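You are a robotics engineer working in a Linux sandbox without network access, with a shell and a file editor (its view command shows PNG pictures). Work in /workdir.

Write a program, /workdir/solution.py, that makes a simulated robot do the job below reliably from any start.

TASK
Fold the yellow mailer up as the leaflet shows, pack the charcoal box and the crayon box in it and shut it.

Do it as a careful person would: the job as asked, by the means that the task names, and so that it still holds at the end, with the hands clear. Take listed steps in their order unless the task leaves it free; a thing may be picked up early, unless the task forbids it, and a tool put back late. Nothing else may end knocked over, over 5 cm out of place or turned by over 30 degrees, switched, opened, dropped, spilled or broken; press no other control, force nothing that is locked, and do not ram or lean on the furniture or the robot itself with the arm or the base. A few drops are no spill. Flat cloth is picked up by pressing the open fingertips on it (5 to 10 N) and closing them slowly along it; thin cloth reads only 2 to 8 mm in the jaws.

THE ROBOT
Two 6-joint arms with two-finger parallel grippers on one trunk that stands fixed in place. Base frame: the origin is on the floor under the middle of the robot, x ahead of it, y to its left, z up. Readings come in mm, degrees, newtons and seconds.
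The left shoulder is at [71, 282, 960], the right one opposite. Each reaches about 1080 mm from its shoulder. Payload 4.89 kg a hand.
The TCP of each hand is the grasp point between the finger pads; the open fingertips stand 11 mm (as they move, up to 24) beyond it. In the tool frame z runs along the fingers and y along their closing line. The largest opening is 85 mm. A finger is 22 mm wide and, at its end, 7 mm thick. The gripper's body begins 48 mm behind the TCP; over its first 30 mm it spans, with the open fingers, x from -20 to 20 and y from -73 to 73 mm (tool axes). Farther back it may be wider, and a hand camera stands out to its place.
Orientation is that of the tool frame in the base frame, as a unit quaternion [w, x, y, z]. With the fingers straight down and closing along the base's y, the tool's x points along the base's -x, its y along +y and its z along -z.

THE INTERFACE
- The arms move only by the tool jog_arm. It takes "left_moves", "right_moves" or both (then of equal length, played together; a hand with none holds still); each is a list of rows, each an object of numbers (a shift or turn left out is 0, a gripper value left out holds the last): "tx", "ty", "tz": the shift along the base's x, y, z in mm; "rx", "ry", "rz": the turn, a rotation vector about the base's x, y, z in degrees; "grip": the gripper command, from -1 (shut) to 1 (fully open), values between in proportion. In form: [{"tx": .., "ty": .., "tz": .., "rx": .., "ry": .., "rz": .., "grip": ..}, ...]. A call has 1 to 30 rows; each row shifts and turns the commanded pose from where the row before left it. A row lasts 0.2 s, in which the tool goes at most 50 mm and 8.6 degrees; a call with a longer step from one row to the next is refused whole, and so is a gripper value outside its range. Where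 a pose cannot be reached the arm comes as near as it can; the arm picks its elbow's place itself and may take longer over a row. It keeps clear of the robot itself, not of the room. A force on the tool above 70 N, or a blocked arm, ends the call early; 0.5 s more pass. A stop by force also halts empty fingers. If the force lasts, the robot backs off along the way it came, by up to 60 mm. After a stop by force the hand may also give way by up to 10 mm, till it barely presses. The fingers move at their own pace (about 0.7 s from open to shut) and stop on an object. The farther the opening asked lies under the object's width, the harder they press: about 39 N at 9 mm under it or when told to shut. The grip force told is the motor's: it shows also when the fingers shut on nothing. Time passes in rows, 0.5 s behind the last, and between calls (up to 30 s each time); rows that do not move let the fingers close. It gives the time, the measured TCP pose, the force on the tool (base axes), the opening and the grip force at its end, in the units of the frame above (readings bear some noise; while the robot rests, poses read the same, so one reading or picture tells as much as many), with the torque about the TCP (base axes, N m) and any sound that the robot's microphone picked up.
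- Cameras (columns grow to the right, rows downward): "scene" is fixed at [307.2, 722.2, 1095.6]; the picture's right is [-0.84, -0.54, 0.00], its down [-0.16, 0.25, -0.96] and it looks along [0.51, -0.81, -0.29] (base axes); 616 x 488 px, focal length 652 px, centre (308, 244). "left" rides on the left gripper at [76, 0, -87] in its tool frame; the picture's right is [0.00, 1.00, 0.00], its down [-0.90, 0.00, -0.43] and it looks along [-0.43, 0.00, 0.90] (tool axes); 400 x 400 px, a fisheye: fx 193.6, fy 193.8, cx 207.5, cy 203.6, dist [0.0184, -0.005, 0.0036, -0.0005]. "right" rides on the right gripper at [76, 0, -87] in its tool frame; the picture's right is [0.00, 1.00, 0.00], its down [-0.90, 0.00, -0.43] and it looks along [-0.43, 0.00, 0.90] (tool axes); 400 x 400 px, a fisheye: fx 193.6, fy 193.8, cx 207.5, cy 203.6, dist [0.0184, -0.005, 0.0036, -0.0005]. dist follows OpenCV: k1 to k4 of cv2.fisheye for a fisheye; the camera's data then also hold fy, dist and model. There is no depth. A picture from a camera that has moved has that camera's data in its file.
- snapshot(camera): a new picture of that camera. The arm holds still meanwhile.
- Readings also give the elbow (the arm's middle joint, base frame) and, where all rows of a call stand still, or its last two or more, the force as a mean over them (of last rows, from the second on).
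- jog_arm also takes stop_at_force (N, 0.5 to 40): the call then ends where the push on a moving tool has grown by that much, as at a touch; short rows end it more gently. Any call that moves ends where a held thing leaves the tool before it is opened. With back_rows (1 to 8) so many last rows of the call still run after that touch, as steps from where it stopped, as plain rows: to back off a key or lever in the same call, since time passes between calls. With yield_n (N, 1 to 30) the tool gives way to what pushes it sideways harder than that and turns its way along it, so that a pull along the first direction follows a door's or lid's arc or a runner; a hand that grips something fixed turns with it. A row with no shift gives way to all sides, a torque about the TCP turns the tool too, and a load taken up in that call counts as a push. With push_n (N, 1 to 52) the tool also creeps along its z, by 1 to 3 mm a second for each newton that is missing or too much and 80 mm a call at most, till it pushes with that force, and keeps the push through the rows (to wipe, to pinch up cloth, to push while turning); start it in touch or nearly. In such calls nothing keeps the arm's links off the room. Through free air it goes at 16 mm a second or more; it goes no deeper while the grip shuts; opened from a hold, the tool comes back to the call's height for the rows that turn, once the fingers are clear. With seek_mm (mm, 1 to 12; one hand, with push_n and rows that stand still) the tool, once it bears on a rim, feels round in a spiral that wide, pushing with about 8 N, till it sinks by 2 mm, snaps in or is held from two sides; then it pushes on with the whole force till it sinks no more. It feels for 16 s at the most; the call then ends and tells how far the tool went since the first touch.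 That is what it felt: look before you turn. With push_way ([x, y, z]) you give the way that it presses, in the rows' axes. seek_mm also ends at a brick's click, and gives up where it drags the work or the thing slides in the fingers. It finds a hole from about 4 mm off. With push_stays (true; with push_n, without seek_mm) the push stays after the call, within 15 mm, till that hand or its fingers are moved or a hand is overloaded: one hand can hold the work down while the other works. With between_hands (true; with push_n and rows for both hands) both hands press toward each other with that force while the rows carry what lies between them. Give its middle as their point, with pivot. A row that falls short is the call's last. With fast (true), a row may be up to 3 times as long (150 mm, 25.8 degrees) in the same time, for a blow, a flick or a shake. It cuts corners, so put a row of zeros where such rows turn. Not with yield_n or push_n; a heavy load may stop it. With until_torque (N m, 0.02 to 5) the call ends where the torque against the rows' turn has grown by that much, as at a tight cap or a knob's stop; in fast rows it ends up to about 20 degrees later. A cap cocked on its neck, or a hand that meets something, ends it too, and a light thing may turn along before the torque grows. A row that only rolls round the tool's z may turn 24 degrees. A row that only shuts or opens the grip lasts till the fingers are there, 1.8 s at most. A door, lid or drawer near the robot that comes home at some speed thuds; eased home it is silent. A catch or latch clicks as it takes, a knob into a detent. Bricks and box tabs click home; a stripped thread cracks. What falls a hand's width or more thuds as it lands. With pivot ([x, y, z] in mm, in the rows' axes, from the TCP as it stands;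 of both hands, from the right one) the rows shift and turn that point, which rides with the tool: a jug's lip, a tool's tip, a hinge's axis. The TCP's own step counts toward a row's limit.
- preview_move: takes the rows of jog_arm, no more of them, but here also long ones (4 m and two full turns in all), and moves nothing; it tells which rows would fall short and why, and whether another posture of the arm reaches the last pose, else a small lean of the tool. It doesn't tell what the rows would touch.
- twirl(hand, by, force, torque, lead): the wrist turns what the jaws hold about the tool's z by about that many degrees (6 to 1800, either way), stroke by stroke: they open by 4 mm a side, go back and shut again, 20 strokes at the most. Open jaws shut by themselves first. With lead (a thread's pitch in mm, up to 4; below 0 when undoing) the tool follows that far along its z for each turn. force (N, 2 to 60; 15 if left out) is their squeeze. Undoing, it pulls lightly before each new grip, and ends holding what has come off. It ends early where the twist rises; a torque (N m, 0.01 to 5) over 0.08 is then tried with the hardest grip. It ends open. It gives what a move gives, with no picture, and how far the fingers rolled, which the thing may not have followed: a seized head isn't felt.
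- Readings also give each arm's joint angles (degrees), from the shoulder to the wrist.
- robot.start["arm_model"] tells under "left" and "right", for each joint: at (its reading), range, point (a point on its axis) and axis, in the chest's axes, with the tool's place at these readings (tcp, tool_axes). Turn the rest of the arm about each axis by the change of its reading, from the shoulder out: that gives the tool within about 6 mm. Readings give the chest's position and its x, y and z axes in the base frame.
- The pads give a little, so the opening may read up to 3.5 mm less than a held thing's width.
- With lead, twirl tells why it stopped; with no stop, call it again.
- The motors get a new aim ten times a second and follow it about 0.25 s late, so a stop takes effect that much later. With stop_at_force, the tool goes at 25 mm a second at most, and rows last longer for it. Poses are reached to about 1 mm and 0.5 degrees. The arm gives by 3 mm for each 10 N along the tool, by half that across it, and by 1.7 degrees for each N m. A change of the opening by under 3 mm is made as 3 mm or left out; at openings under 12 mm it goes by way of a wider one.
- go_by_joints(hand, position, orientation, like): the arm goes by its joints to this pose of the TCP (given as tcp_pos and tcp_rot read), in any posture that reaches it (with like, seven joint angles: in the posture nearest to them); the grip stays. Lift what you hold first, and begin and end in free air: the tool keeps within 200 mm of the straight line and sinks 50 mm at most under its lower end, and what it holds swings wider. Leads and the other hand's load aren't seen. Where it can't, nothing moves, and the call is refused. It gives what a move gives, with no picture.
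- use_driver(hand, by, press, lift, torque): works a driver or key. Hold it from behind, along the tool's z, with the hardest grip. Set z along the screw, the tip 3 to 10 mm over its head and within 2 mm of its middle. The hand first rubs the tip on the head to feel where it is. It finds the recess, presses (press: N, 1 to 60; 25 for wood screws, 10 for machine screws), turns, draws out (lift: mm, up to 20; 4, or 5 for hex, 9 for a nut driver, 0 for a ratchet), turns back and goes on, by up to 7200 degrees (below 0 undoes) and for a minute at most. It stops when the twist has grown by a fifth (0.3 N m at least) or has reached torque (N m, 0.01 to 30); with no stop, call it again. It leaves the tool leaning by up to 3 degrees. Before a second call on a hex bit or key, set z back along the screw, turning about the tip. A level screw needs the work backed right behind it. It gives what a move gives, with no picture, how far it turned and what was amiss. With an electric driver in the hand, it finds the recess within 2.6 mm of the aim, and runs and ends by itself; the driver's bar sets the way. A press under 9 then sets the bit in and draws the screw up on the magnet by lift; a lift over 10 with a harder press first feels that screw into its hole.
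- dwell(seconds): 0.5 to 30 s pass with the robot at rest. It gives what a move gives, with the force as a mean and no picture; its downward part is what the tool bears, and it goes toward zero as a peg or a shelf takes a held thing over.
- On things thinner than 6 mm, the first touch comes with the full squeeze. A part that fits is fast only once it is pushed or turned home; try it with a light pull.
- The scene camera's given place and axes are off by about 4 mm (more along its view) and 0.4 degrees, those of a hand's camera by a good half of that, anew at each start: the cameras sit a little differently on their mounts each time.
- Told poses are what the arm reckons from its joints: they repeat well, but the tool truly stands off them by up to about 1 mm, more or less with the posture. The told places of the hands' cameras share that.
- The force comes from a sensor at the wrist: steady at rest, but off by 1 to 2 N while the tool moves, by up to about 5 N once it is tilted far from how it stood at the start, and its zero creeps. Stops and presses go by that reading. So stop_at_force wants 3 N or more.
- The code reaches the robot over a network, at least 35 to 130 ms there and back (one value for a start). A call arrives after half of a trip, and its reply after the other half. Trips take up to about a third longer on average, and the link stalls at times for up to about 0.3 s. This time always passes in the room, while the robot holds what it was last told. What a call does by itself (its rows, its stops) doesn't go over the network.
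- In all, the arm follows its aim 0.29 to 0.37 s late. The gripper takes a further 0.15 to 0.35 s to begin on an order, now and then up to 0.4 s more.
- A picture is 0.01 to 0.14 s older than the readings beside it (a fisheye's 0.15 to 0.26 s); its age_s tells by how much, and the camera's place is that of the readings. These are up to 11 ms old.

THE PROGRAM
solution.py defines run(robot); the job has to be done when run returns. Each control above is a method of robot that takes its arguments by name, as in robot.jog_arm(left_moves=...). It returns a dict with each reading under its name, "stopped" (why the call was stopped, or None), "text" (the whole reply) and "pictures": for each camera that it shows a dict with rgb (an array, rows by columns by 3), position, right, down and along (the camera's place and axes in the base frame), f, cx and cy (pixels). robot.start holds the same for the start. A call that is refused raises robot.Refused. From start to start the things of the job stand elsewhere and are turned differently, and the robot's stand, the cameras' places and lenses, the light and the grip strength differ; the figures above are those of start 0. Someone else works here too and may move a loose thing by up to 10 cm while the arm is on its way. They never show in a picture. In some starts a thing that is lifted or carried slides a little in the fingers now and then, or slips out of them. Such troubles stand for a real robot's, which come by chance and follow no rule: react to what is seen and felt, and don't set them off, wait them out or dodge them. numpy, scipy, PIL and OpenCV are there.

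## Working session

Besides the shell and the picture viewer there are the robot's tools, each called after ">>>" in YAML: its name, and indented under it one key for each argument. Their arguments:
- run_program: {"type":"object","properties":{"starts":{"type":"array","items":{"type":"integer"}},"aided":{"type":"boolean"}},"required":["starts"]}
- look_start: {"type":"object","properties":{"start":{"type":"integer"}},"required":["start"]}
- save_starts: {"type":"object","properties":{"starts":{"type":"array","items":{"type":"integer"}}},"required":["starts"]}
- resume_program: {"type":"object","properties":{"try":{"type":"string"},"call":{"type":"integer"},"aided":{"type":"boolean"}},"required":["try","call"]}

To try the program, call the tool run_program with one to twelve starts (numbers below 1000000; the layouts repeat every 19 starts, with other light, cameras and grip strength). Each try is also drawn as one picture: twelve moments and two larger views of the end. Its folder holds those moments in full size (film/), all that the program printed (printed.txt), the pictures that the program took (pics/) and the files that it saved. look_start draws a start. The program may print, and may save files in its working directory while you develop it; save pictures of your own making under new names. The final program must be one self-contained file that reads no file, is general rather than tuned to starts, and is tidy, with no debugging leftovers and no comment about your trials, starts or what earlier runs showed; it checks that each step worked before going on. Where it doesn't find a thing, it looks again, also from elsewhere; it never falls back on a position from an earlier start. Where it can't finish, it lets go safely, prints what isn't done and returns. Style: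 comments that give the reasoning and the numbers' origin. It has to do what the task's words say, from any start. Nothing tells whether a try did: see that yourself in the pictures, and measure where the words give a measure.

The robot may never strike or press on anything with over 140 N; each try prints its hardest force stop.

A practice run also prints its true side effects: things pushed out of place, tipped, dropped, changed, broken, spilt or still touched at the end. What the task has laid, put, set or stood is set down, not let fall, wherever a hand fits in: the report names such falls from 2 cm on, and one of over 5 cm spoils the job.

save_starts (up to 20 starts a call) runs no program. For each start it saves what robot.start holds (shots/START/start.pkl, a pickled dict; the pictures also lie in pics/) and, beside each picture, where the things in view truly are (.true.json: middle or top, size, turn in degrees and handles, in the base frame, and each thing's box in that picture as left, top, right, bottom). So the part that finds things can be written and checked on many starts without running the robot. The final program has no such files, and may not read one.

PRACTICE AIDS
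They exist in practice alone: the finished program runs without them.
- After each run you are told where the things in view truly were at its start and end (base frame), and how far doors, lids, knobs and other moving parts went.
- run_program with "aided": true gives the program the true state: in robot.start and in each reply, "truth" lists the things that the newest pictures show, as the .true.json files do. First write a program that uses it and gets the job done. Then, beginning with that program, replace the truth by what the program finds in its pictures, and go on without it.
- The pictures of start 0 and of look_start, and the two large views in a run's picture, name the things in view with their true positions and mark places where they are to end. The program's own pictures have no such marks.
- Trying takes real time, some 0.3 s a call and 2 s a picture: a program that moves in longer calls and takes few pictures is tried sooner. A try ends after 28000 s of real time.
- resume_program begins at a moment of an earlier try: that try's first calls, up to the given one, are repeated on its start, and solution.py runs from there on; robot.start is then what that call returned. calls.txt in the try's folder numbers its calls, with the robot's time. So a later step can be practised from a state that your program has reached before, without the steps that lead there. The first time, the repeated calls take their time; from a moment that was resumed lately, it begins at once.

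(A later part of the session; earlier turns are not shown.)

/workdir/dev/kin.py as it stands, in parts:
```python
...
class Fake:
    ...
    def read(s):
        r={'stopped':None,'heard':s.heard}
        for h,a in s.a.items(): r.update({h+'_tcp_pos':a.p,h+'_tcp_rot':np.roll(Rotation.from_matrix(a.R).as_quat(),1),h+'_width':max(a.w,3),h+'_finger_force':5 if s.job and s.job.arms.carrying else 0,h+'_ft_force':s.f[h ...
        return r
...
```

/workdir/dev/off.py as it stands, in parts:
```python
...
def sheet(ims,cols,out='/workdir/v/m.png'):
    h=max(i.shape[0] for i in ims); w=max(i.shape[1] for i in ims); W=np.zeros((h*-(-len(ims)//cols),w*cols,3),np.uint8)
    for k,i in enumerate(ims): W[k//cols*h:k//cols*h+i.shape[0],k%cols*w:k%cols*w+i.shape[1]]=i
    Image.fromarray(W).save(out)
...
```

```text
truly, at the start (base frame, mm): yellow mailer middle [707.0, 52.0, 741.0], turned -61.0 degrees; charcoal box middle [688.0, 355.0, 748.0], turned -108.0 degrees; yellow mailer inside top [710.0, 54.0, 743.0], turned -61.0 degrees; crayon box middle [789.0, -286.0, 748.0], turned 171.0 degrees; yellow mailer left inner wall middle [614.0, 216.0, 741.0], turned to 0.0 degrees (shut 90.0, open 0.0); yellow mailer left wall top middle [630.0, 187.0, 741.0], turned to 0.0 degrees (shut 90.0, open 0.0); yellow mailer left outer wall middle [647.0, 158.0, 741.0], turned to -0.0 degrees (shut 90.0, open 0.0); yellow mailer left front ear middle [580.0, 108.0, 741.0], turned to -0.0 degrees (shut 90.0, open 0.0); yellow mailer left back ear middle [724.0, 190.0, 741.0], turned to 0.0 degrees (shut 90.0, open 0.0); yellow mailer right front ear middle [689.0, -86.0, 741.0], turned to -0.0 degrees (shut 90.0, open 0.0); yellow mailer left lid wing middle [803.0, 223.0, 741.0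], turned to 0.0 degrees (shut 90.0, open 0.0); yellow mailer right inner wall middle [799.0, -112.0, 741.0], turned to 0.0 degrees (shut 90.0, open 0.0); yellow mailer right wall top middle [783.0, -83.0, 741.0], turned to 0.0 degrees (shut 90.0, open 0.0); yellow mailer right outer wall middle [766.0, -54.0, 741.0], turned to -0.0 degrees (shut 90.0, open 0.0); yellow mailer front wall middle [633.0, 11.0, 741.0], turned to 0.0 degrees (shut 90.0, open 0.0); yellow mailer back wall middle [780.0, 93.0, 741.0], turned to -0.0 degrees (shut 90.0, open 0.0)
truly, at the end (base frame, mm): yellow mailer right wall top middle [669.0, -89.0, 803.0], turned to 80.7 degrees (shut 90.0, open 0.0); yellow mailer left wall top middle [657.0, 86.0, 803.0], turned to 83.7 degrees (shut 90.0, open 0.0); yellow mailer right outer wall middle [670.0, -93.0, 772.0], turned to 89.6 degrees (shut 90.0, open 0.0); yellow mailer left outer wall middle [657.0, 89.0, 772.0], turned to 89.6 degrees (shut 90.0, open 0.0); yellow mailer right inner wall middle [669.0, -86.0, 774.0], turned to 98.6 degrees (shut 90.0, open 0.0); yellow mailer left inner wall middle [657.0, 82.0, 773.0], turned to 95.6 degrees (shut 90.0, open 0.0); yellow mailer right lid wing middle [669.0, -78.0, 778.0], turned to 97.1 degrees (shut 90.0, open 0.0); yellow mailer lid middle [663.0, -2.0, 800.0], turned to 91.3 degrees (shut 90.0, open 0.0); yellow mailer front wall middle [609.0, -6.0, 772.0], turned to 89.2 degrees (shut 90.0, open 0.0)
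truly, parts that move: yellow mailer left inner wall turns from 90 (shut) to 0 (open) degrees: 0 at the start, 0 to 110.4 on the way, 95.6 at the end; yellow mailer left wall top turns from 90 (shut) to 0 (open) degrees: 0 at the start, -0.8 to 85 on the way, 83.7 at the end; yellow mailer left outer wall turns from 90 (shut) to 0 (open) degrees: -0 at the start, -0 to 92.4 on the way, 89.6 at the end; yellow mailer left front ear turns from 90 (shut) to 0 (open) degrees: -0 at the start, -4.5 to 154.8 on the way, 89.5 at the end; yellow mailer left back ear turns from 90 (shut) to 0 (open) degrees: 0 at the start, -0.8 to 155.2 on the way, 89.5 at the end; yellow mailer right front ear turns from 90 (shut) to 0 (open) degrees: -0 at the start, -4.5 to 149.8 on the way, 89.5 at the end; yellow mailer left lid wing turns from 90 (shut) to 0 (open) degrees: 0 at the start, 0 to 167.1 on the way, 96.9 at the end; yellow mailer right inner wall turns from 90 (shut) to 0 (open) degrees: 0 at the start, 0 to 107.7 on the way, 98.6 at the end
The mailer is folded, packed and shut.

start 5004: the program ran to its end; ended at 856 s after 368 calls; force stops 0; side effects: none; picture: runs/062_start5004/film.png
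truly, at the start (base frame, mm): yellow mailer middle [631.0, 43.0, 741.0], turned -92.0 degrees; charcoal box middle [793.0, 324.0, 748.0], turned -100.0 degrees; yellow mailer inside top [635.0, 43.0, 743.0], turned -92.0 degrees; crayon box middle [793.0, -208.0, 748.0], turned 114.0 degrees; yellow mailer right front ear middle [545.0, -66.0, 741.0], turned to -0.0 degrees (shut 90.0, open 0.0); yellow mailer right inner wall middle [626.0, -146.0, 741.0], turned to 0.0 degrees (shut 90.0, open 0.0); yellow mailer right wall top middle [627.0, -113.0, 741.0], turned to 0.0 degrees (shut 90.0, open 0.0); yellow mailer right outer wall middle [628.0, -79.0, 741.0], turned to -0.0 degrees (shut 90.0, open 0.0); yellow mailer right back ear middle [711.0, -71.0, 741.0], turned to 0.0 degrees (shut 90.0, open 0.0); yellow mailer left inner wall middle [636.0, 231.0, 741.0], turned to 0.0 degrees (shut 90.0, open 0.0); yellow mailer front wall middle [547.0, 45.0, 741.0], turned to 0.0 degrees (shut 90.0, open 0.0); yellow mailer left wall top middle [635.0, 198.0, 741.0], turned to 0.0 degrees (shut 90.0, open 0.0); yellow mailer left outer wall middle [634.0, 164.0, 741.0], turned to -0.0 degrees (shut 90.0, open 0.0); yellow mailer back wall middle [716.0, 41.0, 741.0], turned to -0.0 degrees (shut 90.0, open 0.0); yellow mailer left front ear middle [551.0, 156.0, 741.0], turned to -0.0 degrees (shut 90.0, open 0.0); yellow mailer left back ear middle [717.0, 152.0, 741.0], turned to 0.0 degrees (shut 90.0, open 0.0)
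truly, at the end (base frame, mm): yellow mailer middle [654.0, 6.0, 741.0], turned -89.0 degrees; yellow mailer right wall top middle [655.0, -82.0, 803.0], turned to 81.8 degrees (shut 90.0, open 0.0); yellow mailer left wall top middle [653.0, 93.0, 803.0], turned to 82.9 degrees (shut 90.0, open 0.0); yellow mailer right outer wall middle [655.0, -85.0, 772.0], turned to 89.6 degrees (shut 90.0, open 0.0); yellow mailer left outer wall middle [653.0, 97.0, 772.0], turned to 89.6 degrees (shut 90.0, open 0.0); yellow mailer right inner wall middle [655.0, -78.0, 773.0], turned to 97.4 degrees (shut 90.0, open 0.0); yellow mailer right lid wing middle [656.0, -71.0, 778.0], turned to 97.6 degrees (shut 90.0, open 0.0); yellow mailer left inner wall middle [653.0, 90.0, 773.0], turned to 96.4 degrees (shut 90.0, open 0.0); yellow mailer lid middle [654.0, 6.0, 800.0], turned to 91.3 degrees (shut 90.0, open 0.0); yellow mailer tuck flap middle [602.0, 5.0, 771.0], turned to 88.2 degrees (shut 90.0, open 0.0); yellow mailer front wall middle [599.0, 5.0, 772.0], turned to 89.2 degrees (shut 90.0, open 0.0); yellow mailer back wall middle [707.0, 6.0, 772.0], turned to 91.1 degrees (shut 90.0, open 0.0); leaflet middle [1064.0, 66.0, 873.0], turned -89.0 degrees
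truly, parts that move: yellow mailer right front ear turns from 90 (shut) to 0 (open) degrees: -0 at the start, -7.9 to 151.4 on the way, 89.5 at the end; yellow mailer right inner wall turns from 90 (shut) to 0 (open) degrees: 0 at the start, 0 to 107.1 on the way, 97.4 at the end; yellow mailer right wall top turns from 90 (shut) to 0 (open) degrees: 0 at the start, -1.1 to 98.8 on the way, 81.8 at the end; yellow mailer right outer wall turns from 90 (shut) to 0 (open) degrees: -0 at the start, -0 to 90.4 on the way, 89.6 at the end; yellow mailer right back ear turns from 90 (shut) to 0 (open) degrees: 0 at the start, -10.5 to 151.9 on the way, 89.5 at the end; yellow mailer left inner wall turns from 90 (shut) to 0 (open) degrees: 0 at the start, 0 to 110.7 on the way, 96.4 at the end; yellow mailer front wall turns from 90 (shut) to 0 (open) degrees: 0 at the start, 0 to 138.7 on the way, 89.2 at the end; yellow mailer left wall top turns from 90 (shut) to 0 (open) degrees: 0 at the start, -1 to 84.2 on the way, 82.9 at the end
While trying to put the charcoal box aside: stopped in row 6 (left hand): the held thing left the tool; the commanded pose is now the measured one
The mailer is folded, packed and shut.

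start 5005: the program ran to its end; ended at 852 s after 369 calls; force stops 0; side effects: none; picture: runs/062_start5005/film.png
truly, at the start (base frame, mm): yellow mailer middle [677.0, 42.0, 741.0], turned -151.0 degrees; charcoal box middle [763.0, 326.0, 748.0], turned 3.0 degrees; yellow mailer inside top [679.0, 38.0, 743.0], turned -151.0 degrees; crayon box middle [736.0, -369.0, 748.0], turned -155.0 degrees; yellow mailer left front ear middle [735.0, 168.0, 741.0], turned to -0.0 degrees (shut 90.0, open 0.0); yellow mailer front wall middle [637.0, 116.0, 741.0], turned to 0.0 degrees (shut 90.0, open 0.0); yellow mailer right lid wing middle [668.0, -154.0, 741.0], turned to 0.0 degrees (shut 90.0, open 0.0); yellow mailer left outer wall middle [784.0, 100.0, 741.0], turned to -0.0 degrees (shut 90.0, open 0.0); yellow mailer left wall top middle [814.0, 116.0, 741.0], turned to 0.0 degrees (shut 90.0, open 0.0); yellow mailer right front ear middle [540.0, 62.0, 741.0], turned to -0.0 degrees (shut 90.0, open 0.0); yellow mailer left inner wall middle [843.0, 132.0, 741.0], turned to 0.0 degrees (shut 90.0, open 0.0); yellow mailer right back ear middle [619.0, -85.0, 741.0], turned to 0.0 degrees (shut 90.0, open 0.0); yellow mailer tuck flap middle [795.0, -175.0, 741.0], turned to -0.0 degrees (shut 90.0, open 0.0); yellow mailer lid middle [757.0, -106.0, 741.0], turned to -0.0 degrees (shut 90.0, open 0.0); yellow mailer right outer wall middle [570.0, -16.0, 741.0], turned to -0.0 degrees (shut 90.0, open 0.0); yellow mailer left back ear middle [814.0, 22.0, 741.0], turned to 0.0 degrees (shut 90.0, open 0.0)
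truly, at the end (base frame, mm): yellow mailer right wall top middle [654.0, -87.0, 803.0], turned to 80.1 degrees (shut 90.0, open 0.0); yellow mailer left wall top middle [653.0, 88.0, 803.0], turned to 82.1 degrees (shut 90.0, open 0.0); yellow mailer right outer wall middle [654.0, -91.0, 772.0], turned to 89.6 degrees (shut 90.0, open 0.0); yellow mailer left outer wall middle [653.0, 92.0, 772.0], turned to 89.6 degrees (shut 90.0, open 0.0); yellow mailer right inner wall middle [654.0, -83.0, 774.0], turned to 99.1 degrees (shut 90.0, open 0.0); yellow mailer left inner wall middle [653.0, 84.0, 773.0], turned to 97.2 degrees (shut 90.0, open 0.0); yellow mailer lid middle [654.0, 0.0, 800.0], turned to 91.3 degrees (shut 90.0, open 0.0); yellow mailer front wall middle [599.0, 0.0, 772.0], turned to 89.2 degrees (shut 90.0, open 0.0); leaflet middle [1044.0, 136.0, 873.0], turned -93.0 degrees
truly, parts that move: yellow mailer left front ear turns from 90 (shut) to 0 (open) degrees: -0 at the start, -11.8 to 153.6 on the way, 89.5 at the end; yellow mailer front wall turns from 90 (shut) to 0 (open) degrees: 0 at the start, 0 to 140.6 on the way, 89.2 at the end; yellow mailer right lid wing turns from 90 (shut) to 0 (open) degrees: 0 at the start, -19.4 to 172 on the way, 100 at the end; yellow mailer left outer wall turns from 90 (shut) to 0 (open) degrees: -0 at the start, -0 to 91.2 on the way, 89.6 at the end; yellow mailer left wall top turns from 90 (shut) to 0 (open) degrees: 0 at the start, -0.8 to 83.4 on the way, 82.1 at the end; yellow mailer right front ear turns from 90 (shut) to 0 (open) degrees: -0 at the start, -11.8 to 149 on the way, 89.5 at the end; yellow mailer left inner wall turns from 90 (shut) to 0 (open) degrees: 0 at the start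, 0 to 110.6 on the way, 97.2 at the end; yellow mailer right back ear turns from 90 (shut) to 0 (open) degrees: 0 at the start, -11.2 to 151.9 on the way, 89.5 at the end
The mailer is folded, packed and shut.

start 5006: the program ran to its end; ended at 891 s after 379 calls; force stops 0; side effects: none; picture: runs/062_start5006/film.png
truly, at the start (base frame, mm): yellow mailer middle [691.0, 82.0, 741.0], turned -127.0 degrees; charcoal box middle [671.0, 371.0, 748.0], turned -43.0 degrees; yellow mailer inside top [694.0, 79.0, 743.0], turned -127.0 degrees; crayon box middle [781.0, -293.0, 748.0], turned 105.0 degrees; yellow mailer left front ear middle [691.0, 221.0, 741.0], turned to -0.0 degrees (shut 90.0, open 0.0); yellow mailer right inner wall middle [578.0, -69.0, 741.0], turned to 0.0 degrees (shut 90.0, open 0.0); yellow mailer front wall middle [624.0, 132.0, 741.0], turned to 0.0 degrees (shut 90.0, open 0.0); yellow mailer right wall top middle [598.0, -43.0, 741.0], turned to 0.0 degrees (shut 90.0, open 0.0); yellow mailer right outer wall middle [618.0, -16.0, 741.0], turned to -0.0 degrees (shut 90.0, open 0.0); yellow mailer left outer wall middle [764.0, 179.0, 741.0], turned to -0.0 degrees (shut 90.0, open 0.0); yellow mailer left wall top middle [784.0, 206.0, 741.0], turned to 0.0 degrees (shut 90.0, open 0.0); yellow mailer right back ear middle [691.0, -57.0, 741.0], turned to 0.0 degrees (shut 90.0, open 0.0); yellow mailer left inner wall middle [804.0, 233.0, 741.0], turned to 0.0 degrees (shut 90.0, open 0.0); yellow mailer right front ear middle [558.0, 43.0, 741.0], turned to -0.0 degrees (shut 90.0, open 0.0); yellow mailer right lid wing middle [764.0, -100.0, 741.0], turned to 0.0 degrees (shut 90.0, open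 0.0); yellow mailer left back ear middle [824.0, 121.0, 741.0], turned to 0.0 degrees (shut 90.0, open 0.0)
truly, at the end (base frame, mm): yellow mailer right wall top middle [660.0, -86.0, 803.0], turned to 80.7 degrees (shut 90.0, open 0.0); yellow mailer left wall top middle [659.0, 89.0, 803.0], turned to 85.0 degrees (shut 90.0, open 0.0); yellow mailer right outer wall middle [660.0, -90.0, 772.0], turned to 89.6 degrees (shut 90.0, open 0.0); yellow mailer left outer wall middle [659.0, 92.0, 772.0], turned to 89.6 degrees (shut 90.0, open 0.0); yellow mailer right inner wall middle [660.0, -83.0, 774.0], turned to 98.5 degrees (shut 90.0, open 0.0); yellow mailer left inner wall middle [659.0, 85.0, 773.0], turned to 94.3 degrees (shut 90.0, open 0.0); yellow mailer lid middle [660.0, 1.0, 800.0], turned to 91.3 degrees (shut 90.0, open 0.0); yellow mailer front wall middle [605.0, 1.0, 772.0], turned to 89.2 degrees (shut 90.0, open 0.0); leaflet middle [1062.0, 16.0, 873.0], turned -85.0 degrees
truly, parts that move: yellow mailer left front ear turns from 90 (shut) to 0 (open) degrees: -0 at the start, -19.9 to 153.4 on the way, 89.5 at the end; yellow mailer right inner wall turns from 90 (shut) to 0 (open) degrees: 0 at the start, 0 to 100 on the way, 98.5 at the end; yellow mailer front wall turns from 90 (shut) to 0 (open) degrees: 0 at the start, 0 to 143.6 on the way, 89.2 at the end; yellow mailer right wall top turns from 90 (shut) to 0 (open) degrees: 0 at the start, -1.1 to 100 on the way, 80.7 at the end; yellow mailer right outer wall turns from 90 (shut) to 0 (open) degrees: -0 at the start, -0 to 90.4 on the way, 89.6 at the end; yellow mailer left outer wall turns from 90 (shut) to 0 (open) degrees: -0 at the start, -0 to 91.2 on the way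, 89.6 at the end; yellow mailer left wall top turns from 90 (shut) to 0 (open) degrees: 0 at the start, -1 to 86.4 on the way, 85 at the end; yellow mailer right back ear turns from 90 (shut) to 0 (open) degrees: 0 at the start, -10.3 to 151.1 on the way, 89.5 at the end
The mailer is folded, packed and shut.

start 5007: the program ran to its end; ended at 878 s after 375 calls; force stops 0; side effects: none; picture: runs/062_start5007/film.png
truly, at the start (base frame, mm): yellow mailer middle [772.0, -80.0, 741.0], turned -11.0 degrees; charcoal box middle [688.0, 325.0, 748.0], turned 42.0 degrees; yellow mailer inside top [773.0, -76.0, 743.0], turned -11.0 degrees; crayon box middle [755.0, -303.0, 748.0], turned 160.0 degrees; yellow mailer left front ear middle [647.0, -139.0, 741.0], turned to -0.0 degrees (shut 90.0, open 0.0); yellow mailer left lid wing middle [705.0, 105.0, 741.0], turned to 0.0 degrees (shut 90.0, open 0.0); yellow mailer front wall middle [755.0, -162.0, 741.0], turned to 0.0 degrees (shut 90.0, open 0.0); yellow mailer left back ear middle [679.0, 24.0, 741.0], turned to 0.0 degrees (shut 90.0, open 0.0); yellow mailer left outer wall middle [653.0, -56.0, 741.0], turned to -0.0 degrees (shut 90.0, open 0.0); yellow mailer left inner wall middle [587.0, -42.0, 741.0], turned to 0.0 degrees (shut 90.0, open 0.0); yellow mailer right front ear middle [865.0, -183.0, 741.0], turned to -0.0 degrees (shut 90.0, open 0.0); yellow mailer left wall top middle [620.0, -49.0, 741.0], turned to 0.0 degrees (shut 90.0, open 0.0); yellow mailer tuck flap middle [821.0, 162.0, 741.0], turned to -0.0 degrees (shut 90.0, open 0.0); yellow mailer lid middle [805.0, 85.0, 741.0], turned to -0.0 degrees (shut 90.0, open 0.0); yellow mailer back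 wall middle [789.0, 3.0, 741.0], turned to -0.0 degrees (shut 90.0, open 0.0); yellow mailer right outer wall middle [891.0, -104.0, 741.0], turned to -0.0 degrees (shut 90.0, open 0.0)
truly, at the end (base frame, mm): yellow mailer middle [661.0, -2.0, 741.0], turned -88.0 degrees; yellow mailer right wall top middle [663.0, -89.0, 803.0], turned to 80.4 degrees (shut 90.0, open 0.0); yellow mailer left wall top middle [658.0, 86.0, 803.0], turned to 86.9 degrees (shut 90.0, open 0.0); yellow mailer right outer wall middle [663.0, -93.0, 772.0], turned to 89.6 degrees (shut 90.0, open 0.0); yellow mailer left outer wall middle [658.0, 89.0, 772.0], turned to 89.6 degrees (shut 90.0, open 0.0); yellow mailer right inner wall middle [663.0, -86.0, 774.0], turned to 98.9 degrees (shut 90.0, open 0.0); yellow mailer left inner wall middle [658.0, 82.0, 773.0], turned to 92.4 degrees (shut 90.0, open 0.0); yellow mailer lid middle [661.0, -2.0, 800.0], turned to 91.3 degrees (shut 90.0, open 0.0); yellow mailer front wall middle [606.0, -4.0, 772.0], turned to 89.2 degrees (shut 90.0, open 0.0)
truly, parts that move: yellow mailer left front ear turns from 90 (shut) to 0 (open) degrees: -0 at the start, -6.2 to 154.3 on the way, 89.5 at the end; yellow mailer left lid wing turns from 90 (shut) to 0 (open) degrees: 0 at the start, 0 to 165.5 on the way, 96.1 at the end; yellow mailer front wall turns from 90 (shut) to 0 (open) degrees: 0 at the start, 0 to 137.8 on the way, 89.2 at the end; yellow mailer left back ear turns from 90 (shut) to 0 (open) degrees: 0 at the start, -0.8 to 154.4 on the way, 89.5 at the end; yellow mailer left outer wall turns from 90 (shut) to 0 (open) degrees: -0 at the start, -0 to 91.9 on the way, 89.6 at the end; yellow mailer left inner wall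 turns from 90 (shut) to 0 (open) degrees: 0 at the start, 0 to 111.7 on the way, 92.4 at the end; yellow mailer right front ear turns from 90 (shut) to 0 (open) degrees: -0 at the start, -6.2 to 151.4 on the way, 89.5 at the end; yellow mailer left wall top turns from 90 (shut) to 0 (open) degrees: 0 at the start, -1.1 to 88.3 on the way, 86.9 at the end
The mailer is folded, packed and shut.

start 5008: the program ran to its end; ended at 819 s after 351 calls; force stops 0; side effects: none; picture: runs/062_start5008/film.png
truly, at the start (base frame, mm): yellow mailer middle [665.0, -50.0, 741.0], turned -70.0 degrees; charcoal box middle [683.0, 392.0, 748.0], turned 33.0 degrees; yellow mailer inside top [669.0, -49.0, 743.0], turned -70.0 degrees; crayon box middle [653.0, -407.0, 748.0], turned 57.0 degrees; yellow mailer left inner wall middle [600.0, 126.0, 741.0], turned to 0.0 degrees (shut 90.0, open 0.0); yellow mailer left wall top middle [611.0, 95.0, 741.0], turned to 0.0 degrees (shut 90.0, open 0.0); yellow mailer right inner wall middle [731.0, -227.0, 741.0], turned to 0.0 degrees (shut 90.0, open 0.0); yellow mailer left back ear middle [705.0, 83.0, 741.0], turned to 0.0 degrees (shut 90.0, open 0.0); yellow mailer left lid wing middle [787.0, 104.0, 741.0], turned to 0.0 degrees (shut 90.0, open 0.0); yellow mailer right wall top middle [720.0, -196.0, 741.0], turned to 0.0 degrees (shut 90.0, open 0.0); yellow mailer right front ear middle [626.0, -184.0, 741.0], turned to -0.0 degrees (shut 90.0, open 0.0); yellow mailer left outer wall middle [623.0, 64.0, 741.0], turned to -0.0 degrees (shut 90.0, open 0.0); yellow mailer right outer wall middle [708.0, -164.0, 741.0], turned to -0.0 degrees (shut 90.0, open 0.0); yellow mailer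 right back ear middle [782.0, -126.0, 741.0], turned to 0.0 degrees (shut 90.0, open 0.0); yellow mailer left front ear middle [549.0, 25.0, 741.0], turned to -0.0 degrees (shut 90.0, open 0.0); yellow mailer front wall middle [587.0, -80.0, 741.0], turned to 0.0 degrees (shut 90.0, open 0.0)
truly, at the end (base frame, mm): yellow mailer left wall top middle [659.0, 80.0, 803.0], turned to 80.5 degrees (shut 90.0, open 0.0); yellow mailer right wall top middle [664.0, -95.0, 803.0], turned to 80.7 degrees (shut 90.0, open 0.0); yellow mailer left outer wall middle [659.0, 84.0, 772.0], turned to 89.6 degrees (shut 90.0, open 0.0); yellow mailer right outer wall middle [664.0, -98.0, 772.0], turned to 89.6 degrees (shut 90.0, open 0.0); yellow mailer left inner wall middle [659.0, 77.0, 774.0], turned to 98.7 degrees (shut 90.0, open 0.0); yellow mailer right inner wall middle [664.0, -91.0, 774.0], turned to 98.6 degrees (shut 90.0, open 0.0); yellow mailer lid middle [662.0, -7.0, 800.0], turned to 91.3 degrees (shut 90.0, open 0.0); yellow mailer front wall middle [607.0, -9.0, 772.0], turned to 89.2 degrees (shut 90.0, open 0.0); leaflet middle [1061.0, -12.0, 873.0], turned -100.0 degrees
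truly, parts that move: yellow mailer left inner wall turns from 90 (shut) to 0 (open) degrees: 0 at the start, 0 to 109.8 on the way, 98.7 at the end; yellow mailer left wall top turns from 90 (shut) to 0 (open) degrees: 0 at the start, 0 to 81.8 on the way, 80.5 at the end; yellow mailer right inner wall turns from 90 (shut) to 0 (open) degrees: 0 at the start, 0 to 99.9 on the way, 98.6 at the end; yellow mailer left back ear turns from 90 (shut) to 0 (open) degrees: 0 at the start, -0.8 to 157.2 on the way, 89.5 at the end; yellow mailer left lid wing turns from 90 (shut) to 0 (open) degrees: 0 at the start, 0 to 168.2 on the way, 97.3 at the end; yellow mailer right wall top turns from 90 (shut) to 0 (open) degrees: 0 at the start, 0 to 99.3 on the way, 80.7 at the end; yellow mailer right front ear turns from 90 (shut) to 0 (open) degrees: -0 at the start, -12.2 to 149.2 on the way, 89.5 at the end; yellow mailer left outer wall turns from 90 (shut) to 0 (open) degrees: -0 at the start, -0 to 91.6 on the way, 89.6 at the end
The mailer is folded, packed and shut.

start 5009: the program ran to its end; ended at 848 s after 360 calls; force stops 1, the hardest at 70 N; side effects: none; picture: runs/062_start5009/film.png
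truly, at the start (base frame, mm): yellow mailer middle [634.0, 36.0, 741.0], turned -97.0 degrees; charcoal box middle [817.0, 216.0, 748.0], turned -14.0 degrees; yellow mailer inside top [638.0, 35.0, 743.0], turned -97.0 degrees; crayon box middle [790.0, -199.0, 748.0], turned 34.0 degrees; yellow mailer right inner wall middle [611.0, -152.0, 741.0], turned to 0.0 degrees (shut 90.0, open 0.0); yellow mailer right wall top middle [615.0, -119.0, 741.0], turned to 0.0 degrees (shut 90.0, open 0.0); yellow mailer right outer wall middle [619.0, -85.0, 741.0], turned to -0.0 degrees (shut 90.0, open 0.0); yellow mailer left inner wall middle [658.0, 223.0, 741.0], turned to 0.0 degrees (shut 90.0, open 0.0); yellow mailer right front ear middle [538.0, -64.0, 741.0], turned to -0.0 degrees (shut 90.0, open 0.0); yellow mailer right back ear middle [703.0, -85.0, 741.0], turned to 0.0 degrees (shut 90.0, open 0.0); yellow mailer left wall top middle [654.0, 190.0, 741.0], turned to 0.0 degrees (shut 90.0, open 0.0); yellow mailer right lid wing middle [788.0, -87.0, 741.0], turned to 0.0 degrees (shut 90.0, open 0.0); yellow mailer left outer wall middle [650.0, 156.0, 741.0], turned to -0.0 degrees (shut 90.0, open 0.0); yellow mailer left back ear middle [731.0, 135.0, 741.0], turned to 0.0 degrees (shut 90.0, open 0.0); yellow mailer front wall middle [551.0, 46.0, 741.0], turned to 0.0 degrees (shut 90.0, open 0.0); yellow mailer back wall middle [718.0, 25.0, 741.0], turned to -0.0 degrees (shut 90.0, open 0.0)
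truly, at the end (base frame, mm): yellow mailer middle [634.0, -111.0, 741.0], turned -81.0 degrees; yellow mailer right wall top middle [648.0, -198.0, 803.0], turned to 80.6 degrees (shut 90.0, open 0.0); yellow mailer left wall top middle [621.0, -25.0, 803.0], turned to 82.2 degrees (shut 90.0, open 0.0); yellow mailer right outer wall middle [648.0, -201.0, 772.0], turned to 89.6 degrees (shut 90.0, open 0.0); yellow mailer right front ear middle [618.0, -203.0, 771.0], turned to 89.5 degrees (shut 90.0, open 0.0); yellow mailer right inner wall middle [647.0, -194.0, 774.0], turned to 98.7 degrees (shut 90.0, open 0.0); yellow mailer left outer wall middle [620.0, -21.0, 772.0], turned to 89.6 degrees (shut 90.0, open 0.0); yellow mailer right lid wing middle [647.0, -187.0, 778.0], turned to 96.5 degrees (shut 90.0, open 0.0); yellow mailer left inner wall middle [621.0, -28.0, 773.0], turned to 97.1 degrees (shut 90.0, open 0.0); yellow mailer lid middle [635.0, -111.0, 800.0], turned to 91.3 degrees (shut 90.0, open 0.0); yellow mailer tuck flap middle [584.0, -119.0, 771.0], turned to 88.3 degrees (shut 90.0, open 0.0); yellow mailer front wall middle [581.0, -120.0, 772.0], turned to 89.2 degrees (shut 90.0, open 0.0); yellow mailer back wall middle [687.0, -103.0, 772.0], turned to 91.2 degrees (shut 90.0, open 0.0)
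truly, parts that move: yellow mailer right inner wall turns from 90 (shut) to 0 (open) degrees: 0 at the start, 0 to 107.1 on the way, 98.7 at the end; yellow mailer right wall top turns from 90 (shut) to 0 (open) degrees: 0 at the start, -0.1 to 99.2 on the way, 80.6 at the end; yellow mailer right outer wall turns from 90 (shut) to 0 (open) degrees: -0 at the start, -0 to 90.4 on the way, 89.6 at the end; yellow mailer left inner wall turns from 90 (shut) to 0 (open) degrees: 0 at the start, 0 to 111.1 on the way, 97.1 at the end; yellow mailer right front ear turns from 90 (shut) to 0 (open) degrees: -0 at the start, -11.5 to 150.9 on the way, 89.5 at the end; yellow mailer right back ear turns from 90 (shut) to 0 (open) degrees: 0 at the start, -10.9 to 150 on the way, 89.5 at the end; yellow mailer left wall top turns from 90 (shut) to 0 (open) degrees: 0 at the start, -0.6 to 83.5 on the way, 82.2 at the end; yellow mailer right lid wing turns from 90 (shut) to 0 (open) degrees: 0 at the start, -19.4 to 168.1 on the way, 96.5 at the end
While trying to roll in the right wall: stopped in row 2 (left hand): the force on the tool passed its limit at 70 N (the readings are from after the stop); the commanded pose is now the measured one
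The mailer is folded, packed and shut.

start 5010: the program ran to its end; ended at 849 s after 370 calls; force stops 0; side effects: none; picture: runs/062_start5010/film.png
truly, at the start (base frame, mm): yellow mailer middle [738.0, 66.0, 741.0], turned -124.0 degrees; charcoal box middle [653.0, 277.0, 748.0], turned 35.0 degrees; yellow mailer inside top [742.0, 63.0, 743.0], turned -124.0 degrees; crayon box middle [652.0, -209.0, 748.0], turned -75.0 degrees; yellow mailer front wall middle [669.0, 113.0, 741.0], turned to 0.0 degrees (shut 90.0, open 0.0); yellow mailer right inner wall middle [633.0, -91.0, 741.0], turned to 0.0 degrees (shut 90.0, open 0.0); yellow mailer right wall top middle [651.0, -63.0, 741.0], turned to 0.0 degrees (shut 90.0, open 0.0); yellow mailer right front ear middle [607.0, 20.0, 741.0], turned to -0.0 degrees (shut 90.0, open 0.0); yellow mailer left front ear middle [732.0, 204.0, 741.0], turned to -0.0 degrees (shut 90.0, open 0.0); yellow mailer right outer wall middle [670.0, -35.0, 741.0], turned to -0.0 degrees (shut 90.0, open 0.0); yellow mailer right back ear middle [745.0, -73.0, 741.0], turned to 0.0 degrees (shut 90.0, open 0.0); yellow mailer left outer wall middle [806.0, 166.0, 741.0], turned to -0.0 degrees (shut 90.0, open 0.0); yellow mailer left wall top middle [825.0, 194.0, 741.0], turned to 0.0 degrees (shut 90.0, open 0.0); yellow mailer right lid wing middle [820.0, -113.0, 741.0], turned to 0.0 degrees (shut 90.0, open 0.0); yellow mailer left inner wall middle [844.0, 222.0, 741.0], turned to 0.0 degrees (shut 90.0, open 0.0); yellow mailer back wall middle [808.0, 18.0, 741.0], turned to -0.0 degrees (shut 90.0, open 0.0)
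truly, at the end (base frame, mm): yellow mailer right wall top middle [660.0, -83.0, 803.0], turned to 80.9 degrees (shut 90.0, open 0.0); yellow mailer left wall top middle [659.0, 93.0, 803.0], turned to 84.7 degrees (shut 90.0, open 0.0); yellow mailer right outer wall middle [660.0, -86.0, 772.0], turned to 89.6 degrees (shut 90.0, open 0.0); yellow mailer left outer wall middle [659.0, 96.0, 772.0], turned to 89.6 degrees (shut 90.0, open 0.0); yellow mailer right inner wall middle [660.0, -79.0, 774.0], turned to 98.4 degrees (shut 90.0, open 0.0); yellow mailer left inner wall middle [659.0, 89.0, 773.0], turned to 94.6 degrees (shut 90.0, open 0.0); yellow mailer lid middle [660.0, 5.0, 800.0], turned to 91.4 degrees (shut 90.0, open 0.0); yellow mailer front wall middle [605.0, 5.0, 772.0], turned to 89.3 degrees (shut 90.0, open 0.0)
truly, parts that move: yellow mailer front wall turns from 90 (shut) to 0 (open) degrees: 0 at the start, 0 to 139.2 on the way, 89.3 at the end; yellow mailer right inner wall turns from 90 (shut) to 0 (open) degrees: 0 at the start, 0 to 109.9 on the way, 98.4 at the end; yellow mailer right wall top turns from 90 (shut) to 0 (open) degrees: 0 at the start, -1.2 to 99.3 on the way, 80.9 at the end; yellow mailer right front ear turns from 90 (shut) to 0 (open) degrees: -0 at the start, -9.1 to 149 on the way, 89.5 at the end; yellow mailer left front ear turns from 90 (shut) to 0 (open) degrees: -0 at the start, -9.1 to 151.4 on the way, 89.5 at the end; yellow mailer right outer wall turns from 90 (shut) to 0 (open) degrees: -0 at the start, -0 to 90.4 on the way, 89.6 at the end; yellow mailer right back ear turns from 90 (shut) to 0 (open) degrees: 0 at the start, -10.6 to 152.9 on the way, 89.5 at the end; yellow mailer left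 outer wall turns from 90 (shut) to 0 (open) degrees: -0 at the start, -0 to 91.6 on the way, 89.6 at the end
The mailer is folded, packed and shut.

start 5011: the program ran to its end; ended at 915 s after 393 calls; force stops 0; side effects: none; picture: runs/062_start5011/film.png
truly, at the start (base frame, mm): yellow mailer middle [696.0, 173.0, 741.0], turned -81.0 degrees; charcoal box middle [873.0, 408.0, 748.0], turned 21.0 degrees; yellow mailer inside top [700.0, 174.0, 743.0], turned -81.0 degrees; crayon box middle [829.0, -46.0, 748.0], turned 84.0 degrees; yellow mailer left inner wall middle [667.0, 359.0, 741.0], turned to 0.0 degrees (shut 90.0, open 0.0); yellow mailer left wall top middle [672.0, 326.0, 741.0], turned to 0.0 degrees (shut 90.0, open 0.0); yellow mailer left front ear middle [597.0, 270.0, 741.0], turned to -0.0 degrees (shut 90.0, open 0.0); yellow mailer left outer wall middle [677.0, 293.0, 741.0], turned to -0.0 degrees (shut 90.0, open 0.0); yellow mailer left back ear middle [761.0, 296.0, 741.0], turned to 0.0 degrees (shut 90.0, open 0.0)
truly, at the end (base frame, mm): yellow mailer right wall top middle [661.0, -84.0, 803.0], turned to 80.0 degrees (shut 90.0, open 0.0); yellow mailer left wall top middle [656.0, 91.0, 803.0], turned to 83.6 degrees (shut 90.0, open 0.0); yellow mailer right outer wall middle [662.0, -88.0, 772.0], turned to 89.6 degrees (shut 90.0, open 0.0); yellow mailer left outer wall middle [656.0, 94.0, 772.0], turned to 89.6 degrees (shut 90.0, open 0.0); yellow mailer right inner wall middle [661.0, -80.0, 774.0], turned to 99.2 degrees (shut 90.0, open 0.0); yellow mailer left inner wall middle [656.0, 87.0, 773.0], turned to 95.7 degrees (shut 90.0, open 0.0); yellow mailer lid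 middle [659.0, 3.0, 800.0], turned to 91.3 degrees (shut 90.0, open 0.0); yellow mailer front wall middle [604.0, 2.0, 772.0], turned to 89.3 degrees (shut 90.0, open 0.0)
truly, parts that move: yellow mailer left inner wall turns from 90 (shut) to 0 (open) degrees: 0 at the start, 0 to 111.4 on the way, 95.7 at the end; yellow mailer left wall top turns from 90 (shut) to 0 (open) degrees: 0 at the start, -0.9 to 85 on the way, 83.6 at the end; yellow mailer left front ear turns from 90 (shut) to 0 (open) degrees: -0 at the start, -10.7 to 153.3 on the way, 89.5 at the end; yellow mailer left outer wall turns from 90 (shut) to 0 (open) degrees: -0 at the start, -0 to 92.1 on the way, 89.6 at the end; yellow mailer left back ear turns from 90 (shut) to 0 (open) degrees: 0 at the start, -0.8 to 154 on the way, 89.5 at the end; yellow mailer back wall turns from 90 (shut) to 0 (open) degrees: -0 at the start, -0 to 140.5 on the way, 91.1 at the end; yellow mailer front wall turns from 90 (shut) to 0 (open) degrees: 0 at the start, 0 to 140 on the way, 89.3 at the end; yellow mailer left lid wing turns from 90 (shut) to 0 (open) degrees: 0 at the start, 0 to 167.3 on the way, 95.4 at the end
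While trying to pack the crayon box: stopped in row 5 (right hand): the held thing left the tool; the commanded pose is now the measured one
The mailer is folded, packed and shut.
```

```bash
cd /workdir && cat dev/inside.py | head -40 && python3 dev/inside.py 062 && ls runs/062_start5009 && cat runs/062_start5009/printed.txt && grep -n -i "limit\|stopp" runs/062_start5009/calls.txt | head
```

```text
"""sheet of the last look into the open mailer, per try"""
exec(open('/workdir/dev/off.py').read())
ims=[]
for d in sorted(sum((glob.glob(f'/workdir/runs/{int(a):03d}_start*') for a in sys.argv[1:]),[])):
    c=[f for f in sorted(glob.glob(d+'/pics/*.json'),key=lambda f:int(f.split('/')[-1].split('_')[0])) if 'scene' not in f and abs(json.load(open(f))['position'][2]-(740+150+98))<14 and abs(json.load(open(f))['position'][1])<60 and int(f.split('/')[-1].split('_')[0])>250]
    if not c: print('none',d); continue
    im=np.array(Image.open(c[-1][:-5]+'.png').convert('RGB'))[95:295,100:320].copy()
    cv2.putText(im,d.split('/')[-1].replace('_start','.'),(2,14),0,.45,(255,255,255),1); ims.append(im)
sheet(ims,6)
none /workdir/runs/062_start5009
calls.txt
film
film.png
pics
printed.txt
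solution.py
While trying to roll in the right wall: stopped in row 2 (left hand): the force on the tool passed its limit at 70 N (the readings are from after the stop); the commanded pose is now the measured one
The mailer is folded, packed and shut.
```

View /workdir/runs/062_start5009/film.png

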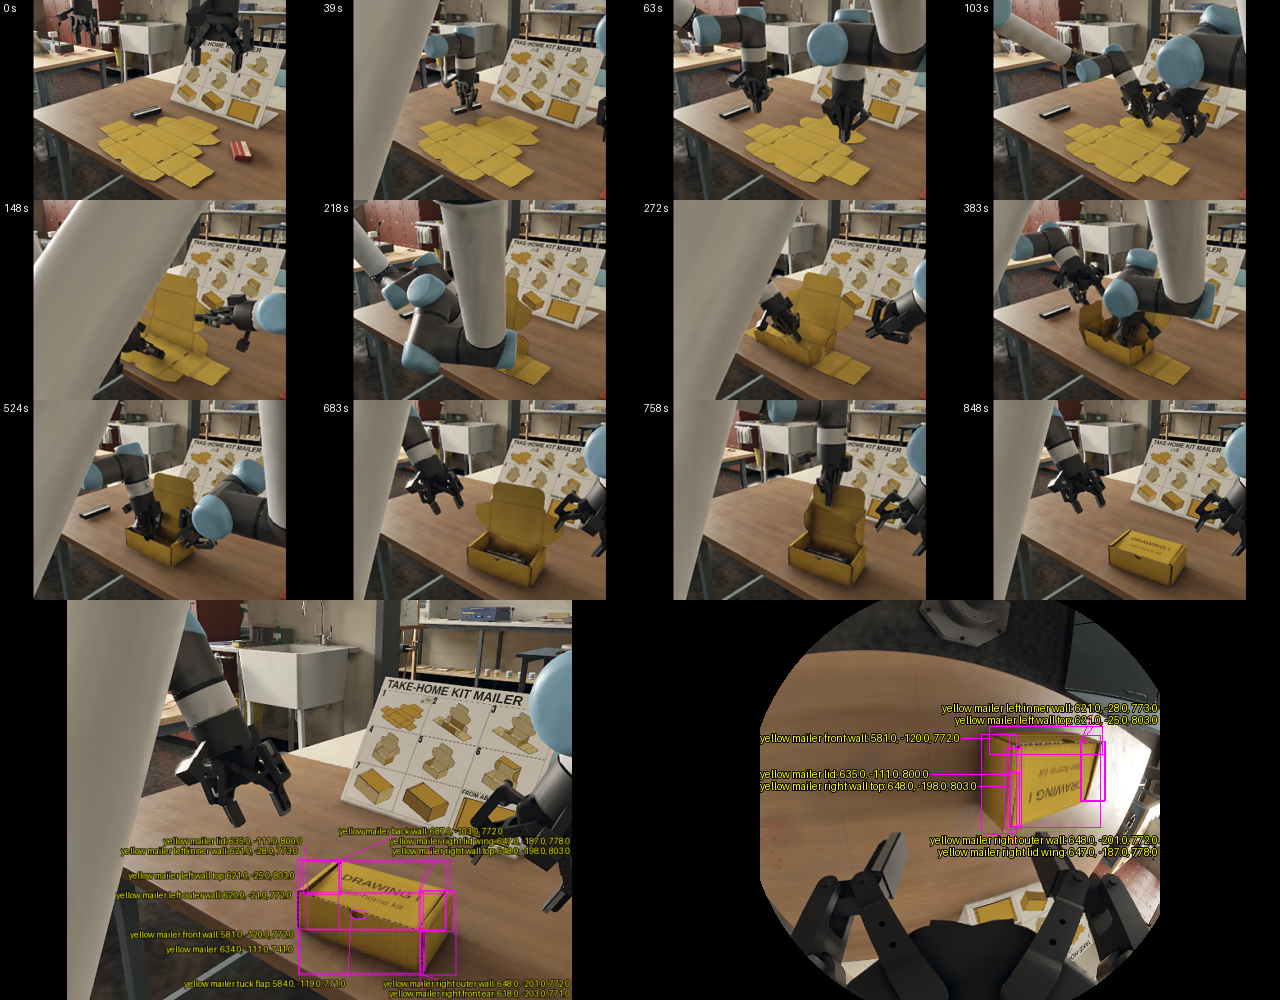

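View /workdir/v/m.png

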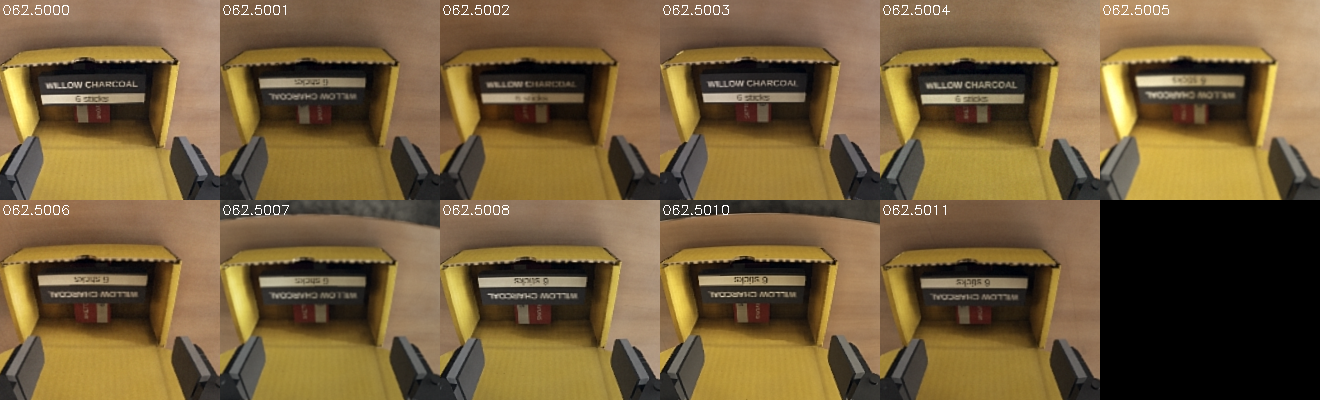

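```bash
cd /workdir && awk 'NR>=195 && NR<=262' runs/062_start5009/calls.txt | cut -c1-220; cat dev/lg.sh; cat mk.py
```

```text
195 466.4 s jog_arm
196 466.5 s snapshot
197 471.6 s jog_arm
198 474.4 s jog_arm
199 476.8 s jog_arm
200 478.7 s jog_arm
201 480.1 s jog_arm
202 483.3 s jog_arm
203 486.9 s jog_arm
204 489.0 s jog_arm
205 490.9 s jog_arm
206 496.9 s jog_arm
207 500.7 s jog_arm
208 504.2 s jog_arm
209 504.3 s snapshot
210 507.7 s jog_arm
211 507.8 s snapshot
212 510.5 s jog_arm
213 514.9 s jog_arm
214 516.8 s jog_arm
215 518.0 s jog_arm
216 519.9 s jog_arm
217 521.1 s jog_arm
218 523.9 s jog_arm
219 527.5 s jog_arm
220 530.8 s jog_arm
221 532.4 s jog_arm
222 533.9 s jog_arm
223 535.5 s jog_arm
224 536.5 s jog_arm
225 537.4 s jog_arm
226 539.7 s jog_arm
227 541.1 s jog_arm
228 543.4 s jog_arm
229 544.8 s jog_arm
230 548.5 s jog_arm
231 548.6 s snapshot
232 552.0 s jog_arm
233 552.1 s snapshot
234 554.0 s jog_arm
235 555.5 s jog_arm
236 556.9 s jog_arm
237 558.2 s jog_arm
238 562.0 s jog_arm
239 564.0 s jog_arm
240 564.0 s snapshot
241 564.2 s snapshot
242 568.3 s jog_arm
243 568.4 s snapshot
244 571.8 s jog_arm
245 571.9 s snapshot
246 575.1 s jog_arm
247 575.2 s snapshot
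248 578.6 s jog_arm
249 578.6 s snapshot
250 580.9 s jog_arm
251 582.5 s jog_arm
252 582.5 s snapshot
253 584.7 s jog_arm
254 586.5 s jog_arm
255 589.1 s jog_arm
256 591.1 s jog_arm
257 595.3 s jog_arm
258 599.0 s jog_arm
259 601.2 s jog_arm
260 603.2 s jog_arm
261 608.1 s jog_arm
262 611.5 s jog_arm
#!/bin/sh
# lg.sh RUN FROM TO : the log between two steps (numbers), without the lines that tell nothing new
case $1 in *.*) st=${1#*.};; *) st='*';; esac
d=$(ls -d /workdir/runs/$(printf %03d ${1%.*})_start$st)
sed -n "/===== $2 /,/===== ${3:-zzz} /p" $d/log.txt | sed -E 's/ w0.0\/[0-9]+N//g' | cut -c1-190 | grep -v 'snap $' | grep -vE '^[0-9]+ [a-z_]+ ([LR]+|dwel) ([lr][-0-9,]* )?$'
#!/usr/bin/env python3
"""mk.py final | dev [stop_at] | resume TRY STEP [stop_at]   (steps by number; SPLIT="fn fn" logs each station)"""
import sys,glob,pickle,os
src=''.join(open(f).read() for f in sorted(glob.glob('/workdir/src/*.py')))
a=sys.argv[1:]
if a[0]!='final':
    resume=''
    if a[0]=='resume':
        t,_,st=a[1].partition('.'); d=glob.glob(f'/workdir/runs/{int(t):03d}_start{st or "*"}')[0]; m=pickle.load(open(glob.glob(d+'/**/marks.pkl',recursive=True)[0],'rb'))[int(a[2])]
        resume=m.hex(); print(d.split('/')[-1],'call',pickle.loads(m)['n']); a=a[2:]
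    src+=open('/workdir/dev/hook.py').read()+f'SPLIT={os.environ.get("SPLIT","").split()!r}\nRESUME={resume!r}\nSTOP_AT={(int(a[1]) if len(a)>1 else None)!r}\n'
compile(src,'solution.py','exec'); open('/workdir/solution.py','w').write(src)
```

```bash
cd /workdir && ls runs/062_start5009/pics | grep png | tr '\n' ' '; python3 - <<'E'
exec(open('/workdir/dev/off.py').read())
d='/workdir/runs/062_start5009'
fs=sorted(glob.glob(d+'/pics/*.png'),key=lambda f:int(f.split('/')[-1].split('_')[0]))
ims=[]
for f in fs:
    n=int(f.split('/')[-1].split('_')[0])
    if 205<=n<=300 and 'scene' not in f:
        im=np.array(Image.open(f).convert('RGB')); im=cv2.resize(im,(300,300)); cv2.putText(im,f.split('/')[-1],(2,14),0,.5,(255,255,255),1); ims.append(im)
print(len(ims)); sheet(ims,6)
E
ls runs/062_start5009/film
```

```text
000_left.png 000_right.png 000_scene.png 003_left.png 004_right.png 008_right.png 020_right.png 023_left.png 035_left.png 039_left.png 040_right.png 049_left.png 050_right.png 051_left.png 053_right.png 055_left.png 058_left.png 060_left.png 063_left.png 065_right.png 068_right.png 070_right.png 073_right.png 113_right.png 115_right.png 134_right.png 136_right.png 149_right.png 151_right.png 158_left.png 160_left.png 174_left.png 176_left.png 196_left.png 198_left.png 227_left.png 229_left.png 235_right.png 237_right.png 252_right.png 254_right.png 275_right.png 278_right.png 285_left.png 286_right.png 288_left.png 290_left.png 292_right.png 294_right.png 298_right.png 309_left.png 312_left.png 314_right.png 316_right.png 318_right.png 322_left.png 335_left.png 337_left.png 339_right.png 341_right.png 343_left.png 354_left.png 356_left.png 371_right.png 374_right.png 403_left.png 405_left.png 407_right.png 410_right.png 412_left.png 15
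00_0s.png
01_39s.png
02_63s.png
03_103s.png
04_148s.png
05_218s.png
06_272s.png
07_383s.png
08_524s.png
09_683s.png
10_758s.png
11_848s.png
```

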